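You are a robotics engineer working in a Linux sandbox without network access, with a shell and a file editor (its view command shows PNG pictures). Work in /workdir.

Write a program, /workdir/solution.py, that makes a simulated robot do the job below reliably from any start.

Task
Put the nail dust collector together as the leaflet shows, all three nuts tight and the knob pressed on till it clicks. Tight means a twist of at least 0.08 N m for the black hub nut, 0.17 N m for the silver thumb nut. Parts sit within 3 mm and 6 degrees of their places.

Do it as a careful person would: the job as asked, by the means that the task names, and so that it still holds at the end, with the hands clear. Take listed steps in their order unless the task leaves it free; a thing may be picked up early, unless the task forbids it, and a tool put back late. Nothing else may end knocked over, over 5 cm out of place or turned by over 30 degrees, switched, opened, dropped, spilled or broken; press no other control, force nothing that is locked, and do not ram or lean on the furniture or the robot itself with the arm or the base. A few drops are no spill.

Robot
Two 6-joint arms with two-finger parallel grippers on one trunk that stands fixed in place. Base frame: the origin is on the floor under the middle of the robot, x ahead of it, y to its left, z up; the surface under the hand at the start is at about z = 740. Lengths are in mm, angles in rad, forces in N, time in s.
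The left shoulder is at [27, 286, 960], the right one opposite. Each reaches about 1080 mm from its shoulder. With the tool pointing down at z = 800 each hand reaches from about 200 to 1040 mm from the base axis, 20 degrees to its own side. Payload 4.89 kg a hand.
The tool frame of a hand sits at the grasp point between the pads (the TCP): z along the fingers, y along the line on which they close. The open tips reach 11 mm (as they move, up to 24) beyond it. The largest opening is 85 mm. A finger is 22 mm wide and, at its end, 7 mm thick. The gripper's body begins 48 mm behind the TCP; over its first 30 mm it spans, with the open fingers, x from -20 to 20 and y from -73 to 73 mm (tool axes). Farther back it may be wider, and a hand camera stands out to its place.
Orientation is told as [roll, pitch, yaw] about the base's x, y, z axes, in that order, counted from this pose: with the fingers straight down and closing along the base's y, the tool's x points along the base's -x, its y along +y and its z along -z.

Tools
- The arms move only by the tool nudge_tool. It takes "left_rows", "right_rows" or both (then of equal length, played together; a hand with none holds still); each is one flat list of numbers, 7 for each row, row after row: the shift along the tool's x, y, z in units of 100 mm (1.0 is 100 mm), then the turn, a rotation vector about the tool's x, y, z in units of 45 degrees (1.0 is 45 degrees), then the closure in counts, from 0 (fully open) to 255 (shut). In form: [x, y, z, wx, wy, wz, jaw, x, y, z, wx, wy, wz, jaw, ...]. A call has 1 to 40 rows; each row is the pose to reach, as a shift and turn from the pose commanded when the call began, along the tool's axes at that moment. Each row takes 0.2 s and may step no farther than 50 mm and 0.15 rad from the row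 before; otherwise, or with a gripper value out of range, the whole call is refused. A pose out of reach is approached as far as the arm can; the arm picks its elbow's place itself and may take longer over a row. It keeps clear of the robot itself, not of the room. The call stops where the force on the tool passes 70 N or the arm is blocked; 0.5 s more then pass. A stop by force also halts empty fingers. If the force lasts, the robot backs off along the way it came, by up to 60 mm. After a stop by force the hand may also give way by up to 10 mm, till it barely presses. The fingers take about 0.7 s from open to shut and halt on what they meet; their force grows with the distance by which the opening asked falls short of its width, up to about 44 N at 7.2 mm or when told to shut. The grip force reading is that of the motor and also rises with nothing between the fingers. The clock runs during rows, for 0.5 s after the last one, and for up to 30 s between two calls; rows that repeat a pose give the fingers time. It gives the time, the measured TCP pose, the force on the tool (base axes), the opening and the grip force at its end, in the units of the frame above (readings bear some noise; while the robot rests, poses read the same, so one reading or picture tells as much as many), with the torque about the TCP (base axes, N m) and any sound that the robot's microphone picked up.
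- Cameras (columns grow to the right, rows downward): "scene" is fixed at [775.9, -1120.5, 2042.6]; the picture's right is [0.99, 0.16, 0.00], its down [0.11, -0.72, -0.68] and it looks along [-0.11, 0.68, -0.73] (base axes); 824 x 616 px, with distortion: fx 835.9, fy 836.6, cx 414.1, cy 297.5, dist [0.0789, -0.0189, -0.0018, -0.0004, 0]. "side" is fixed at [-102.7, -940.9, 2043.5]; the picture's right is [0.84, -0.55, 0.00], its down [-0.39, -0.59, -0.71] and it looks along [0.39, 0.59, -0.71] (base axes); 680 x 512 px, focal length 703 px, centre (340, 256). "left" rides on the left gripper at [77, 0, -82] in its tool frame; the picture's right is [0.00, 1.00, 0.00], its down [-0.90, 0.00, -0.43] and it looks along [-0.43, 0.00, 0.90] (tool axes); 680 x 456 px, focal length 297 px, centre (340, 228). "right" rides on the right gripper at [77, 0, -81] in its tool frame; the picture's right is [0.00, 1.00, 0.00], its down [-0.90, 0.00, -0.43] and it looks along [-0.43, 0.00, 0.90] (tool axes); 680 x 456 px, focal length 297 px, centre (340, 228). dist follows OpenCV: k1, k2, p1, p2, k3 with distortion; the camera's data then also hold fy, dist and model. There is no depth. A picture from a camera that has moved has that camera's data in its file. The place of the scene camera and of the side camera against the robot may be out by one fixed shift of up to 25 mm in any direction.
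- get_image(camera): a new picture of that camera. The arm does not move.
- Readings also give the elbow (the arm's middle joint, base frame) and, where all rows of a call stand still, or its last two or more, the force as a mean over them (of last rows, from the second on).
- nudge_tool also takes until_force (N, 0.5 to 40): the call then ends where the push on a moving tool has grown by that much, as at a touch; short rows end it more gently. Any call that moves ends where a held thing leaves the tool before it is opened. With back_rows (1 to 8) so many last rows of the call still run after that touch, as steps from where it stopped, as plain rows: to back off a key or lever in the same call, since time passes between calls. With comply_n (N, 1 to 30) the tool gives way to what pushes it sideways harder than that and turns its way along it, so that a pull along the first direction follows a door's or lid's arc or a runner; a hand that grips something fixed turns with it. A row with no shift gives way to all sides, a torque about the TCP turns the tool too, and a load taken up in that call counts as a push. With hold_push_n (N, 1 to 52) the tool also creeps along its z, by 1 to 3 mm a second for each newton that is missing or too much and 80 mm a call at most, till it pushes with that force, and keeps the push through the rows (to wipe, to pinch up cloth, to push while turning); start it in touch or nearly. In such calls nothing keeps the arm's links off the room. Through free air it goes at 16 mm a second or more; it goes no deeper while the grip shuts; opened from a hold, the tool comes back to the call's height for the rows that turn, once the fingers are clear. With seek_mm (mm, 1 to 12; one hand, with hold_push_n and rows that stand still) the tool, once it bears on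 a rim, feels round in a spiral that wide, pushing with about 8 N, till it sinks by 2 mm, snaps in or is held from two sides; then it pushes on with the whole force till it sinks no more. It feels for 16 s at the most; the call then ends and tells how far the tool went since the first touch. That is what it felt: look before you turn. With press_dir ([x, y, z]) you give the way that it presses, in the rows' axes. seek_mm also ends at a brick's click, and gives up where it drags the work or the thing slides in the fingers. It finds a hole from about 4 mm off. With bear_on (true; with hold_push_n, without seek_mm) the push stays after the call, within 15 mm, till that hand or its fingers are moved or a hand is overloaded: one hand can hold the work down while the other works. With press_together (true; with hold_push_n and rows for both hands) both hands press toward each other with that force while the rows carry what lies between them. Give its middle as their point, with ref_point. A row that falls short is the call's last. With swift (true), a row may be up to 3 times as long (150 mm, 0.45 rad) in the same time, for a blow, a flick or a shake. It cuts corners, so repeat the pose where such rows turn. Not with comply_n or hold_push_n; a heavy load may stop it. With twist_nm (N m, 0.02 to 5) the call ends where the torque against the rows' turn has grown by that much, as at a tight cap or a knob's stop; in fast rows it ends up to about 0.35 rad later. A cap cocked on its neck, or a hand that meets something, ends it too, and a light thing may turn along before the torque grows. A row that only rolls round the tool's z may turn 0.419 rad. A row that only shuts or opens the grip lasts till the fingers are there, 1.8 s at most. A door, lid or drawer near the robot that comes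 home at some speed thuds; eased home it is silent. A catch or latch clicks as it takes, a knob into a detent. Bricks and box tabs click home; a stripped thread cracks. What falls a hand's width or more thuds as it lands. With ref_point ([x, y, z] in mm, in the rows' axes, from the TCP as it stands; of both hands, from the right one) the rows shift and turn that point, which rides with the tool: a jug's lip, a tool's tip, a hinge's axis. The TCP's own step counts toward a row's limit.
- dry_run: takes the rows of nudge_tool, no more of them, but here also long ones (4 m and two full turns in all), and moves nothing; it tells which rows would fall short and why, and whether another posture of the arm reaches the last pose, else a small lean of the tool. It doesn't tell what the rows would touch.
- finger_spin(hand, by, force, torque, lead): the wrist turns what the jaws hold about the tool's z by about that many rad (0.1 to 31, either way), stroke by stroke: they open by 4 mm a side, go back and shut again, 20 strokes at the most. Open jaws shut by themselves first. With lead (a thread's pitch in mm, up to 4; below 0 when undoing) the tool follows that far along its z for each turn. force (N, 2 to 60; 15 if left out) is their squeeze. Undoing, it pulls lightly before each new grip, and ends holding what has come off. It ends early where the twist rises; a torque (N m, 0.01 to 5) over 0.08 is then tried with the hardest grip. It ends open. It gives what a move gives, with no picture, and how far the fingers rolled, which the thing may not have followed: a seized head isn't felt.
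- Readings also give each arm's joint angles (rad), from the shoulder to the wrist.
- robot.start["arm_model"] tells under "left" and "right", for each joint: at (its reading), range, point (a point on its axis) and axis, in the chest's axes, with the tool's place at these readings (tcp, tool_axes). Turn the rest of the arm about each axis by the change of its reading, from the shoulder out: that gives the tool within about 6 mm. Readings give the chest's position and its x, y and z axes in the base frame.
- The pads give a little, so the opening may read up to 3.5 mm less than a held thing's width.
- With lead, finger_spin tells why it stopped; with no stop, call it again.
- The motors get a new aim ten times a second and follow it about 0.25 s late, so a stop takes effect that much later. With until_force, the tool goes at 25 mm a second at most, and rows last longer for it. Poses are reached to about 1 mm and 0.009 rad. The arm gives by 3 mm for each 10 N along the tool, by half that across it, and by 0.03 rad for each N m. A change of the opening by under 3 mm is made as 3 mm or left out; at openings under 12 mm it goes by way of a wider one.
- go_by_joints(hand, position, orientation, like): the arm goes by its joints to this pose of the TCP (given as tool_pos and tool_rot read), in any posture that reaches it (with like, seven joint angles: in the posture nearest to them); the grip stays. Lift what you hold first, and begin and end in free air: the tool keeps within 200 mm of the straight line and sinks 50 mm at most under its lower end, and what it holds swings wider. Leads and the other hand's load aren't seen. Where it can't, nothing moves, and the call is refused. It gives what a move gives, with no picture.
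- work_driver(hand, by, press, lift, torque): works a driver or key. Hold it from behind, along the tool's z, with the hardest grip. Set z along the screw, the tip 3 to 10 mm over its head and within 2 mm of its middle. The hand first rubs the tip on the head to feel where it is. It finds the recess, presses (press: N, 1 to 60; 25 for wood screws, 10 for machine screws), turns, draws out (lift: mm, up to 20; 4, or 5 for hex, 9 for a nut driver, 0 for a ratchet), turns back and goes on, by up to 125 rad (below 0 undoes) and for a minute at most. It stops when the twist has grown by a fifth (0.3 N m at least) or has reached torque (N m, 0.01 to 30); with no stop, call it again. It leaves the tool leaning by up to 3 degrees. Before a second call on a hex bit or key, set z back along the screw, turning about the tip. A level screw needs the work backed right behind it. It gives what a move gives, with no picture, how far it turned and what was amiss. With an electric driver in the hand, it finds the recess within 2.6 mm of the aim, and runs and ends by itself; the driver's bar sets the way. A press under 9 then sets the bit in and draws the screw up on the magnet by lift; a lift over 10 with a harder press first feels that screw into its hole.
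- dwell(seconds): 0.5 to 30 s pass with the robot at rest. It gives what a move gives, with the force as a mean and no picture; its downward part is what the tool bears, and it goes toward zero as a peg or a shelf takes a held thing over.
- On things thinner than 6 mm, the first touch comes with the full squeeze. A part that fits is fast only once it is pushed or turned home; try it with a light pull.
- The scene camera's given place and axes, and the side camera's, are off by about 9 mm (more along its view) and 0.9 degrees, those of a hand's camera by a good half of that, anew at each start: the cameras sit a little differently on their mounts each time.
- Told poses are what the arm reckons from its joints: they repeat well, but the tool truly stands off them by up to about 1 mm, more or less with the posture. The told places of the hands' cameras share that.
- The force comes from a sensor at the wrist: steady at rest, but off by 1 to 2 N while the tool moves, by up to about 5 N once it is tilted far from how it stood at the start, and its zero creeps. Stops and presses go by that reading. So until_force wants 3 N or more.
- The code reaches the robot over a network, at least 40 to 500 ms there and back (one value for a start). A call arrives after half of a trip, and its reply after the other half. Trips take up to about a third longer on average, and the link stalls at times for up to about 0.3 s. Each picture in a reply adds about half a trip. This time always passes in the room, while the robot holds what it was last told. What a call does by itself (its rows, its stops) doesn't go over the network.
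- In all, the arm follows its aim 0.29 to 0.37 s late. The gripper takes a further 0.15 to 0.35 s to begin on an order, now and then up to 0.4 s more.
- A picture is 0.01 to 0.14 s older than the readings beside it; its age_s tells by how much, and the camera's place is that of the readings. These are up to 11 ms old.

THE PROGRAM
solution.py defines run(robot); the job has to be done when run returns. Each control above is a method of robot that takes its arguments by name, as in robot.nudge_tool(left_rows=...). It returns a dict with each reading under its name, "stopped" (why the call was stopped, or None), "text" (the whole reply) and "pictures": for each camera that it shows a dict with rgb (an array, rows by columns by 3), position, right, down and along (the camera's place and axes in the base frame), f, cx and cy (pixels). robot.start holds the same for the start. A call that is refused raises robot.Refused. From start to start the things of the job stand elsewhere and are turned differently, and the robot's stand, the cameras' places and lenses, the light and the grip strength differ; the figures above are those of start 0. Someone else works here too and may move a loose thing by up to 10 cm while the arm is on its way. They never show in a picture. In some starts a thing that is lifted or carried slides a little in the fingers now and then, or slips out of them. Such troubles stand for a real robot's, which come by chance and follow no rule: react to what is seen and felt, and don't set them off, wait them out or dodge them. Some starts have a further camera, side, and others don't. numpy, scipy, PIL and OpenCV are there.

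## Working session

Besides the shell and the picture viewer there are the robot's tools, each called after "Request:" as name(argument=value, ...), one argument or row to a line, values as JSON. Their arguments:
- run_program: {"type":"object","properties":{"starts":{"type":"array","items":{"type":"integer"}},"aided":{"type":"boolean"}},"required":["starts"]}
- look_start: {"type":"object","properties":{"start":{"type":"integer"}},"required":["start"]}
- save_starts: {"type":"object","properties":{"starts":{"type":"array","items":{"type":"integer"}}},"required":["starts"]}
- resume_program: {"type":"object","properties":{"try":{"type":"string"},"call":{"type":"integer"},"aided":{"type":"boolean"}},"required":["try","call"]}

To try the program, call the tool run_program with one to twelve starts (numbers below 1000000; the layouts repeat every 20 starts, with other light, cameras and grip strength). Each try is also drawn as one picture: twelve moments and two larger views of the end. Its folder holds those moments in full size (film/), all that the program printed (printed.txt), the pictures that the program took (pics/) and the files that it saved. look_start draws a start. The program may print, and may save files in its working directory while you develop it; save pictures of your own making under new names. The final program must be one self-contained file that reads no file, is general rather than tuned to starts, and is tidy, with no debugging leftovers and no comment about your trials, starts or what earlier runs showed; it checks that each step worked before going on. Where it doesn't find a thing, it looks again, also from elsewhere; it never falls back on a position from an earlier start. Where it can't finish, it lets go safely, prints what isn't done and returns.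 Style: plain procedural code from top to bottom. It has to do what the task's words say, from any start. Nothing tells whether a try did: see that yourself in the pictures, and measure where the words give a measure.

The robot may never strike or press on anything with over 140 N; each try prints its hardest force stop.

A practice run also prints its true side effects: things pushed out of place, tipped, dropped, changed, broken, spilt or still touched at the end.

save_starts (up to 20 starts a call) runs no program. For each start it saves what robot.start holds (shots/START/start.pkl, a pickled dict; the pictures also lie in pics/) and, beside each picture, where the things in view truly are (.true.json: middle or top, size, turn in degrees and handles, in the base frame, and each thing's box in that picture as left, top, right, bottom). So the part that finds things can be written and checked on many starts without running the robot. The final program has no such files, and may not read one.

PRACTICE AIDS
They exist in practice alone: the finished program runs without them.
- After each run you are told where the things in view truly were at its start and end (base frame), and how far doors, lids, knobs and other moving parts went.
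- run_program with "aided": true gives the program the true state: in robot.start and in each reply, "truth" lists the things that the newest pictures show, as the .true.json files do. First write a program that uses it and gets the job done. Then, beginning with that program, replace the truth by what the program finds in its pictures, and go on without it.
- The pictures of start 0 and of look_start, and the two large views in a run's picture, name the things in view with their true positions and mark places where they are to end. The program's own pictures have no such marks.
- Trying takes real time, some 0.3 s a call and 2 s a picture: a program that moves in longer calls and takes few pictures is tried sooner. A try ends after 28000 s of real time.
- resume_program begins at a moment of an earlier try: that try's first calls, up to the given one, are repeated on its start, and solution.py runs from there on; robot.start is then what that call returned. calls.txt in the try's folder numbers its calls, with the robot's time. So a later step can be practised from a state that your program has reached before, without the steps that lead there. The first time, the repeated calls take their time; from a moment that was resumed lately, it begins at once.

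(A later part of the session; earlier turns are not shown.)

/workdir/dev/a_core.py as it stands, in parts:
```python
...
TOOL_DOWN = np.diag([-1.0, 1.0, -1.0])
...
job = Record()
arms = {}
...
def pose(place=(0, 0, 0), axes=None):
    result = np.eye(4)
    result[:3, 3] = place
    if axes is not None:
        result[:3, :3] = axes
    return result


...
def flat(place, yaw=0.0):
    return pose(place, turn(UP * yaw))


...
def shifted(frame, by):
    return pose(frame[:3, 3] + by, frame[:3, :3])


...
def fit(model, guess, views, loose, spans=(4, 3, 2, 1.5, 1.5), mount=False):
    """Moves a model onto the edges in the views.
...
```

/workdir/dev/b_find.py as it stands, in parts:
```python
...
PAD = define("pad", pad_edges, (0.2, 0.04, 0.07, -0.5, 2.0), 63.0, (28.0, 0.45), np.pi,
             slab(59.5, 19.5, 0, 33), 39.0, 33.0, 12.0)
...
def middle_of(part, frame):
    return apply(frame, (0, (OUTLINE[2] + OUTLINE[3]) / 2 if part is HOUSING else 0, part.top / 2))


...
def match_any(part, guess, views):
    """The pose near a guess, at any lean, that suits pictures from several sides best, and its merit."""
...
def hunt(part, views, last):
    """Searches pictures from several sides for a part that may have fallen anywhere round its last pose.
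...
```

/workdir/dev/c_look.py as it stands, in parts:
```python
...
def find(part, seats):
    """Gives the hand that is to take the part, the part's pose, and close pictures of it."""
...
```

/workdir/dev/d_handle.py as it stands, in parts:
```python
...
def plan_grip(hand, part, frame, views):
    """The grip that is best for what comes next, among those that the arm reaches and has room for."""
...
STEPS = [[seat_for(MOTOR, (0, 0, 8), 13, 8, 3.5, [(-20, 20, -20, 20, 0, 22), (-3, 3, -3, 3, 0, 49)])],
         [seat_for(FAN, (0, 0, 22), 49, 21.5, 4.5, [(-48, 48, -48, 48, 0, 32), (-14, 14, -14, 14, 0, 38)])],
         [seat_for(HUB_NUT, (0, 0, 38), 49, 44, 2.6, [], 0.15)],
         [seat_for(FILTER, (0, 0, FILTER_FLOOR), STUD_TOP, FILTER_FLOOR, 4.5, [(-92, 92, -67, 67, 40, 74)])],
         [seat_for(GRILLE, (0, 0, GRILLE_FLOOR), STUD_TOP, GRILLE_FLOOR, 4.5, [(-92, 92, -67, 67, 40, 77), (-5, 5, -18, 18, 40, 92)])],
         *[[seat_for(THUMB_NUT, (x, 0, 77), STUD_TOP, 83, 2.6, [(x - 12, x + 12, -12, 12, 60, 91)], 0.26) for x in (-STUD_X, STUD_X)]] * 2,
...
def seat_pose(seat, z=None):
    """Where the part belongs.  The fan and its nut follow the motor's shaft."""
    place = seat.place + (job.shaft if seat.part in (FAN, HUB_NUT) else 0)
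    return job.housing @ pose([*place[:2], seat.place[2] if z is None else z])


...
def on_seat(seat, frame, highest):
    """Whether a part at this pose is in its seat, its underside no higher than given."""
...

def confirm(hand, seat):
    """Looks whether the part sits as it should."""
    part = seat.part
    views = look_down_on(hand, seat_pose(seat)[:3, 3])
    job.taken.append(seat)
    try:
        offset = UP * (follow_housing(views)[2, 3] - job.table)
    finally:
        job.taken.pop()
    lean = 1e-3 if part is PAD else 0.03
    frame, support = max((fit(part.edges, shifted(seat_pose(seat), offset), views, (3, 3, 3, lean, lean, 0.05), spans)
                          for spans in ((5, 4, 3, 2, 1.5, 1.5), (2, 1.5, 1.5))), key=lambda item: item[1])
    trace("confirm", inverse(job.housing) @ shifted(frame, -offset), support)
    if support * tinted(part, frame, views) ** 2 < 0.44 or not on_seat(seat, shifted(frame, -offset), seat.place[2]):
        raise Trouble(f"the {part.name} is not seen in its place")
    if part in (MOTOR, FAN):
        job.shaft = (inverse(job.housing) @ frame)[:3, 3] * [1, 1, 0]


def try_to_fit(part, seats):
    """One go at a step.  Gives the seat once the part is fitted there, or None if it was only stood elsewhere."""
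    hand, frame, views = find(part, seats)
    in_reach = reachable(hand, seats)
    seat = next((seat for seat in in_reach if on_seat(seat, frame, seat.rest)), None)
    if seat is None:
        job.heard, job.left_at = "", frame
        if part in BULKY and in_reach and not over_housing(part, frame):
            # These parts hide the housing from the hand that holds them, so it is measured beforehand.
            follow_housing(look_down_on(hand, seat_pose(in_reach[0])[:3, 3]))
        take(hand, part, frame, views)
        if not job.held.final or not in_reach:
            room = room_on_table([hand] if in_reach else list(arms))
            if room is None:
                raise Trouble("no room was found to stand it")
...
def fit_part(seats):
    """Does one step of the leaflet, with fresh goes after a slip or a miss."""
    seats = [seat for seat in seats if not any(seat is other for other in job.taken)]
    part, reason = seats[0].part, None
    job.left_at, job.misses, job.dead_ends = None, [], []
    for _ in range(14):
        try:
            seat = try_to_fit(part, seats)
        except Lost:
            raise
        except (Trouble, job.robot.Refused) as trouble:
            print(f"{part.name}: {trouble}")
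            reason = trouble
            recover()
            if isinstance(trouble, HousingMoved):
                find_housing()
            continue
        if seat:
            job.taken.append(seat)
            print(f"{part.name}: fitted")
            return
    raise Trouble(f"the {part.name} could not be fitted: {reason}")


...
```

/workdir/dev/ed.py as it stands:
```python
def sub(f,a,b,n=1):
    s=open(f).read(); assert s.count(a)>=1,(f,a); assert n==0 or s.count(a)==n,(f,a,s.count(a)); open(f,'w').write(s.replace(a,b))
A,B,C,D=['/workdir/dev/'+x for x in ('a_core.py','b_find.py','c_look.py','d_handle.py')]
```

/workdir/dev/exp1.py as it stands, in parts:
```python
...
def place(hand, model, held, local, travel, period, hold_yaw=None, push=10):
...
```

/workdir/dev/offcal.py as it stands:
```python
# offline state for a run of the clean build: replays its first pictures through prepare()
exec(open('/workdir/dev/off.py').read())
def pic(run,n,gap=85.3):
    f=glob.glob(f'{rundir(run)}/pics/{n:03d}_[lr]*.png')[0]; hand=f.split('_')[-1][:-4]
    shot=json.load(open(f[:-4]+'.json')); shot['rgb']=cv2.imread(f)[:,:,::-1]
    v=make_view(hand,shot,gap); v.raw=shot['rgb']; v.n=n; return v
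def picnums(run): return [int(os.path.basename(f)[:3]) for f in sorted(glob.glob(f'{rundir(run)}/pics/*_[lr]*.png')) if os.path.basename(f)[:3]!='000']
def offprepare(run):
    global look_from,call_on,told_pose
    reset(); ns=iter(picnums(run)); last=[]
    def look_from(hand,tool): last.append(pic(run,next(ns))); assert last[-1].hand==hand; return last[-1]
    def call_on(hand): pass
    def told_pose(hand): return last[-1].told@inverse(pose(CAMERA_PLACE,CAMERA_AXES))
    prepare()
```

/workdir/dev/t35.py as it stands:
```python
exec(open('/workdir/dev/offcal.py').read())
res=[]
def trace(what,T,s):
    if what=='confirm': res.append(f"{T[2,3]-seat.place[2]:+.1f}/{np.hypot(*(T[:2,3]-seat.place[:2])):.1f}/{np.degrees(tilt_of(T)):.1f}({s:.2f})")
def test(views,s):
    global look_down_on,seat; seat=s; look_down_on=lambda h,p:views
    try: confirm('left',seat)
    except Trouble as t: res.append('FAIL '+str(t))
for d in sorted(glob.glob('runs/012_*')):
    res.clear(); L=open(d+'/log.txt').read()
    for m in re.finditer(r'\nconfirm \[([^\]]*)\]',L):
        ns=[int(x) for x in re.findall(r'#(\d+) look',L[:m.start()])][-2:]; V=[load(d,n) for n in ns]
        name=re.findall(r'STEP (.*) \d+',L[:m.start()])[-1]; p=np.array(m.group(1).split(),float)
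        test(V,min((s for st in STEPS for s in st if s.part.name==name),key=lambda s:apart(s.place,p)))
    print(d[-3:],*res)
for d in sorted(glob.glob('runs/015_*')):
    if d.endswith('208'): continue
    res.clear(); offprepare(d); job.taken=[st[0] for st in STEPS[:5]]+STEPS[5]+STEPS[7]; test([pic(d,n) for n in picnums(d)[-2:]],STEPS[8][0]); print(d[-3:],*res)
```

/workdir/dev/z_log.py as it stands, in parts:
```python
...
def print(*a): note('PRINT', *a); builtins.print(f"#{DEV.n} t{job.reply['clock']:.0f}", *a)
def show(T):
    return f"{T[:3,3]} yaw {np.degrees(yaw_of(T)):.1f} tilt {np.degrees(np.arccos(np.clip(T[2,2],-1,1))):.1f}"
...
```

```bash
cd /workdir; python3 - <<'E'
exec(open('/workdir/dev/ed.py').read())
sub(D,'''    frame, support = max((fit(part.edges, shifted(seat_pose(seat), offset), views, (3, 3, 3, lean, lean, 0.05), spans)
                          for spans in ((5, 4, 3, 2, 1.5, 1.5), (2, 1.5, 1.5))), key=lambda item: item[1])
''','''    frame, support = fit(part.edges, shifted(seat_pose(seat), offset), views, (3, 3, 3, lean, lean, 0.05), (5, 4, 3, 2, 1.5, 1.5))
''')
sub(D,'''    hand, frame, views = find(part, seats)
    in_reach =''','''    hand, frame, views = find(part, seats)
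    felt_home, job.felt_home = job.felt_home, None
    if felt_home and on_seat(felt_home, frame, felt_home.place[2]):
        return felt_home
    in_reach =''')
sub(D,'''    confirm(hand, seat)
    return seat
''','''    job.felt_home = seat
    confirm(hand, seat)
    return seat
''')
sub(D,'job.left_at, job.misses, job.dead_ends = None, [], []','job.left_at, job.felt_home, job.misses, job.dead_ends = None, None, [], []')
E
python3 dev/t35.py | grep -c FAIL; python3 dev/cases.py | tail -60 | cut -c1-170
cat > dev/t38.py <<'E'
exec(open('/workdir/dev/offcal.py').read())
run='015_start208'; offprepare(run); job.taken=[st[0] for st in STEPS[:5]]+STEPS[5]+STEPS[7]
for ns,last in (((435,437,439),flat((830,-60,850),-.9)),((467,469,471),flat((632,-437,740),0))):
    V=[pic(run,n) for n in ns]; t=time.time(); T,m=hunt(PAD,V,last); print(show(T),middle_of(PAD,T),m,time.time()-t)
    t=time.time(); T,m=match_any(PAD,T,V); print(show(T),middle_of(PAD,T),m,time.time()-t)
    arms['right'].aim=pose((600,-200,900),TOOL_DOWN); g=plan_grip('right',PAD,T,V); print(g.tool[:3,2])
E
python3 dev/t38.py
```

```text
0
50 012_start107 [67, 69, 71] fan [691. -49. 839.] [693.0, -49.0, 756.0] -75.0 0
51 012_start107 [193, 195, 197, 199, 201, 203, 205] grille [644. 332. 845.] [608.0, 380.0, 757.0] 151.0 0
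no truth /workdir/runs/012_start107 [313, 315, 317, 319, 321, 323, 325]
52 012_start112 [175, 177, 179, 181, 183] grille [671. 341. 844.] [672.0, 342.0, 757.0] 90.0 0
53 012_start112 [193, 195, 197, 199, 201] grille [671. 342. 748.] [672.0, 342.0, 757.0] 89.0 0
54 013_start1021 [44, 46, 48, 50, 52, 54, 56] motor [690. -51. 845.] [679.0, -89.0, 757.0] 87.0 108
55 013_start1021 [84, 86, 88] motor [508. -84. 741.] [507.0, -85.0, 760.0] -180.0 0
56 013_start1021 [102, 104, 106, 108, 110, 112, 114] motor [651.  -7. 846.] [566.0, -46.0, 760.0] 148.0 90
57 013_start1021 [170, 172, 174, 176, 178, 180, 182] fan [753.  -5. 846.] [735.0, -60.0, 788.0] -75.0 65
58 013_start1023 [43, 45, 47, 49, 51, 53, 55] motor [635. -69. 846.] [625.0, -138.0, 757.0] -86.0 108
59 013_start1023 [91, 93, 95, 97, 99] motor [621.  21. 847.] [532.0, 10.0, 760.0] -49.0 0
60 013_start1023 [157, 159, 161, 163, 165, 167, 169] fan [670.  23. 847.] [676.0, -14.0, 800.0] -111.0 5
61 013_start1023 [182, 184, 186, 188, 190, 195, 197] fan [669.  23. 847.] [669.0, 22.0, 770.0] -115.0 0
62 013_start1023 [217, 219, 221, 223, 225, 227, 229] hub nut [662.  -1. 846.] [649.0, -49.0, 800.0] 99.0 0
63 013_start1023 [243, 245, 247, 249, 251, 253, 255] hub nut [670.  23. 847.] [712.0, 74.0, 759.0] 165.0 90
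64 013_start1026 [43, 45, 47, 49, 51, 53, 55] motor [720. -38. 847.] [715.0, -76.0, 772.0] -87.0 12
65 013_start1026 [68, 70, 72, 74, 76, 78, 80] motor [715. -59. 848.] [727.0, -72.0, 773.0] -58.0 11
66 013_start1026 [136, 138, 140, 142, 144, 146, 148] fan [722. -59. 846.] [722.0, -89.0, 795.0] 139.0 57
67 013_start1026 [179, 181, 183, 185, 187, 189, 191] fan [699. -50. 846.] [649.0, -74.0, 803.0] -164.0 5
68 013_start1026 [231, 233, 235, 237, 239, 241, 243] hub nut [ 695. -104.  846.] [719.0, -169.0, 751.0] 87.0 90
69 013_start1026 [296, 298, 300, 302, 304] hub nut [ 604. -114.  846.] [562.0, -136.0, 746.0] -23.0 0
70 013_start1032 [56, 58, 60] motor [ 638. -152.  844.] [639.0, -152.0, 768.0] -91.0 0
71 013_start1032 [74, 76, 78, 80, 82, 84, 87] motor [659.   4. 846.] [672.0, -78.0, 770.0] -89.0 64
72 013_start1032 [100, 102, 104, 106, 108] motor [544. -57. 858.] [572.0, -77.0, 760.0] -126.0 0
73 013_start1032 [123, 125, 127, 129, 131, 133, 135] motor [664.  48. 846.] [673.0, 33.0, 774.0] -150.0 0
74 013_start1032 [175, 177, 179, 181, 183, 185, 187] fan [665.  48. 847.] [681.0, 20.0, 789.0] -147.0 26
75 013_start1032 [221, 223, 225, 227, 229] fan [605.  16. 846.] [551.0, -10.0, 748.0] -85.0 0
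76 013_start1032 [241, 243, 245, 247, 249] fan [605.  17. 845.] [546.0, -9.0, 748.0] -102.0 0
77 013_start1032 [288, 290, 292, 294, 296] hub nut [ 654. -115.  845.] [660.0, -173.0, 754.0] -178.0 0
78 013_start1032 [310, 312, 314, 316, 318, 320, 322] hub nut [665.  46. 847.] [703.0, 9.0, 773.0] -39.0 125
79 013_start2020 [48, 50, 52, 54, 56, 58, 60] filter [710. 257. 844.] [718.0, 299.0, 758.0] -91.0 0
80 013_start2020 [100, 102, 104, 106, 108, 110, 112] grille [640. 133. 846.] [626.0, 205.0, 797.0] -85.0 26
81 013_start2020 [125, 127, 129, 131, 133, 135, 137] grille [672.  44. 846.] [667.0, 64.0, 832.0] -84.0 5
82 013_start2020 [174, 176, 178, 180, 182, 184, 186] thumb nut [ 674. -107.  847.] [698.0, -194.0, 755.0] -26.0 180
83 013_start2020 [220, 222, 224, 226, 228, 230, 232] thumb nut [680. -34. 846.] [670.0, -73.0, 751.0] 153.0 44
84 013_start2020 [285, 287, 289, 291, 293, 295, 297] thumb nut [680. -34. 846.] [663.0, -71.0, 750.0] 143.0 41
85 013_start2027 [48, 50, 52, 54, 56, 58, 60] filter [765. 196. 846.] [841.0, 244.0, 800.0] -89.0 29
86 013_start2029 [48, 50, 52, 54, 56, 58, 60] filter [721. 125. 846.] [742.0, 177.0, 784.0] -84.0 17
87 013_start2029 [101, 103, 105, 107, 109, 111, 113] grille [657.  -6. 846.] [653.0, 11.0, 832.0] -82.0 5
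88 013_start2029 [126, 128, 130, 132, 134, 139, 141] grille [657.  -6. 847.] [657.0, -7.0, 823.0] -79.0 0
89 013_start2029 [160, 162, 164, 166, 168] thumb nut [ 677. -223.  845.] [679.0, -258.0, 755.0] 111.0 3
90 013_start2029 [181, 183, 185, 187, 189] thumb nut [ 676. -206.  845.] [647.0, -260.0, 755.0] 132.0 180
91 013_start2029 [202, 204, 206, 208, 210, 212, 214] thumb nut [ 711. -169.  845.] [733.0, -253.0, 755.0] -128.0 180
92 013_start2035 [48, 50, 52, 54, 56, 58, 60] filter [702. 162. 845.] [724.0, 217.0, 785.0] -82.0 17
93 013_start2035 [100, 102, 104, 106, 108, 110, 112] grille [579. 218. 845.] [564.0, 246.0, 757.0] -66.0 0
94 013_start2035 [125, 127, 129, 131, 133, 135, 137] grille [637. 115. 845.] [601.0, 193.0, 797.0] -67.0 27
95 013_start2035 [174, 176, 178, 180, 182, 184, 186] thumb nut [685. -27. 846.] [-700.0, -1834.0, 13.0] -11.0 90
96 013_start2035 [224, 226, 228, 230, 232, 234, 236] thumb nut [687. -27. 846.] [713.0, -170.0, 755.0] 68.0 2
97 013_start2035 [249, 251, 253, 255, 257, 259, 261] thumb nut [686. -27. 845.] [707.0, -59.0, 747.0] -53.0 180
98 013_start3022 [44, 46, 48, 50, 52, 54, 56] knob [609. 191. 847.] [628.0, 173.0, 807.0] 168.0 90
99 013_start3022 [87, 89, 91, 93, 95, 97, 99] knob [556. 216. 846.] [513.0, 375.0, 748.0] -122.0 180
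100 013_start3022 [193, 195, 197, 199, 201, 203, 205] pad [696. 165. 847.] [711.0, 115.0, 810.0] -29.0 0
101 013_start3022 [218, 220, 222, 224, 226, 231, 233] pad [697. 165. 847.] [698.0, 165.0, 803.0] -16.0 0
102 013_start3030 [44, 46, 48, 50, 52] knob [580.   2. 846.] [587.0, -42.0, 748.0] -132.0 0
103 013_start3030 [67, 69, 71, 73, 75] knob [584.  -8. 845.] [584.0, -13.0, 802.0] 161.0 0
104 013_start3030 [134, 136, 138, 140, 142, 144, 146] pad [581.  92. 846.] [593.0, 92.0, 811.0] 89.0 71
105 013_start4013 [46, 48, 50, 52, 54, 56, 58] knob [428.  60. 791.] [328.0, 70.0, 748.0] -126.0 180
106 013_start4013 [175, 177, 179, 181, 183] pad [421.  60. 776.] [417.0, 61.0, 756.0] -98.0 0
107 013_start4014 [46, 48, 50, 52, 54] knob [485.  89. 790.] [467.0, 87.0, 748.0] 8.0 0
108 013_start4014 [111, 113, 115, 117, 119] pad [480.  88. 776.] [477.0, 89.0, 756.0] 97.0 0
calibrated left [643.31  33.99 740.23] yaw 177.1 tilt 0.0 0.93
calibrated right [643.8   33.18 740.14] yaw 177.4 tilt 0.0 0.92
hunt credit 1.00 [860.1  -38.85 777.73] yaw -64.5 tilt 165.6 0.99
[860.1  -38.85 777.73] yaw -64.5 tilt 165.6 [856.39 -40.61 761.75] 0.9875457882881165 13.736373901367188
[860.13 -38.84 777.67] yaw -64.5 tilt 165.6 [856.43 -40.61 761.69] 0.9875213503837585 1.488027811050415Traceback (most recent call last):
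  File "/workdir/dev/t38.py", line 6, in <module>
    arms['right'].aim=pose((600,-200,900),TOOL_DOWN); g=plan_grip('right',PAD,T,V); print(g.tool[:3,2])
                                                        ~~~~~~~~~^^^^^^^^^^^^^^^^^
  File "/workdir/dev/d_handle.py", line 135, in plan_grip
    raise Trouble("it is out of reach")
Trouble: it is out of reach
```

```bash
cd /workdir && ls && ls dev && wc -l dev/*.py solution.py | tail -60 && cat dev/final.sh dev/build.sh dev/ed.py
```

```text
__pycache__
dev
dev_bak1
dev_bak2
pics
runs
shots
solution.py
start0
G.pkl
a_core.py
b_find.py
ba.py
ba2.py
build.sh
c_look.py
cases.pkl
cases.py
chk.py
d_handle.py
ed.py
exp1.py
exp2.py
exp3.py
final.sh
fing.py
geo.py
geo2.py
k.sh
left0.pkl
lib0.py
m1.png
m2.png
m3.png
mont.py
names.py
o1.py
off.py
offcal.py
old1
pl.sh
reach.py
safe_014.py
sc0.png
sc10.png
summ.py
t1.py
t10.py
t11.py
t12.py
t13.py
t14.py
t15.py
t16.py
t17.py
t18.py
t19.py
t2.py
t20.py
t21.py
t22.py
t23.py
t24.py
t25.py
t26.py
t27.py
t28.py
t29.py
t3.py
t30.py
t31.py
t32.py
t33.py
t34.py
t35.py
t36.py
t37.py
t38.py
t4.py
t5.py
t6.py
t7.py
t8.py
t9.py
v.py
x0.npy
z_log.py
zz_drop.py
   567 dev/d_handle.py
     3 dev/ed.py
    78 dev/exp1.py
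   157 dev/exp2.py
    77 dev/exp3.py
    12 dev/fing.py
    86 dev/geo.py
    59 dev/geo2.py
    29 dev/lib0.py
    16 dev/mont.py
    13 dev/names.py
    12 dev/o1.py
    47 dev/off.py
    14 dev/offcal.py
    28 dev/reach.py
  1645 dev/safe_014.py
    12 dev/summ.py
    17 dev/t1.py
    13 dev/t10.py
    13 dev/t11.py
    11 dev/t12.py
     6 dev/t13.py
     8 dev/t14.py
     9 dev/t15.py
     9 dev/t16.py
    40 dev/t17.py
    12 dev/t18.py
     8 dev/t19.py
    21 dev/t2.py
    11 dev/t20.py
    23 dev/t21.py
     9 dev/t22.py
    43 dev/t23.py
    11 dev/t24.py
    31 dev/t25.py
    23 dev/t26.py
    45 dev/t27.py
    12 dev/t28.py
    28 dev/t29.py
     7 dev/t3.py
    30 dev/t30.py
    28 dev/t31.py
    13 dev/t32.py
     9 dev/t33.py
    55 dev/t34.py
    18 dev/t35.py
    12 dev/t36.py
    39 dev/t37.py
     6 dev/t38.py
     2 dev/t4.py
    14 dev/t5.py
    24 dev/t6.py
    38 dev/t7.py
    19 dev/t8.py
    17 dev/t9.py
    16 dev/v.py
    50 dev/z_log.py
    41 dev/zz_drop.py
  1645 solution.py
  6595 total
#!/bin/bash
# the program without the practice log
cd /workdir; cat dev/a_core.py dev/b_find.py dev/c_look.py dev/d_handle.py | grep -v "trace(" > solution.py
python3 -c "import ast;ast.parse(open('solution.py').read())" && wc -l solution.py
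#!/bin/bash
cd /workdir; cat dev/a_core.py dev/b_find.py dev/c_look.py dev/d_handle.py dev/z_log.py $@ > solution.py; python3 -c "import ast;ast.parse(open('solution.py').read())"; wc -l solution.py
def sub(f,a,b,n=1):
    s=open(f).read(); assert s.count(a)>=1,(f,a); assert n==0 or s.count(a)==n,(f,a,s.count(a)); open(f,'w').write(s.replace(a,b))
A,B,C,D=['/workdir/dev/'+x for x in ('a_core.py','b_find.py','c_look.py','d_handle.py')]
```

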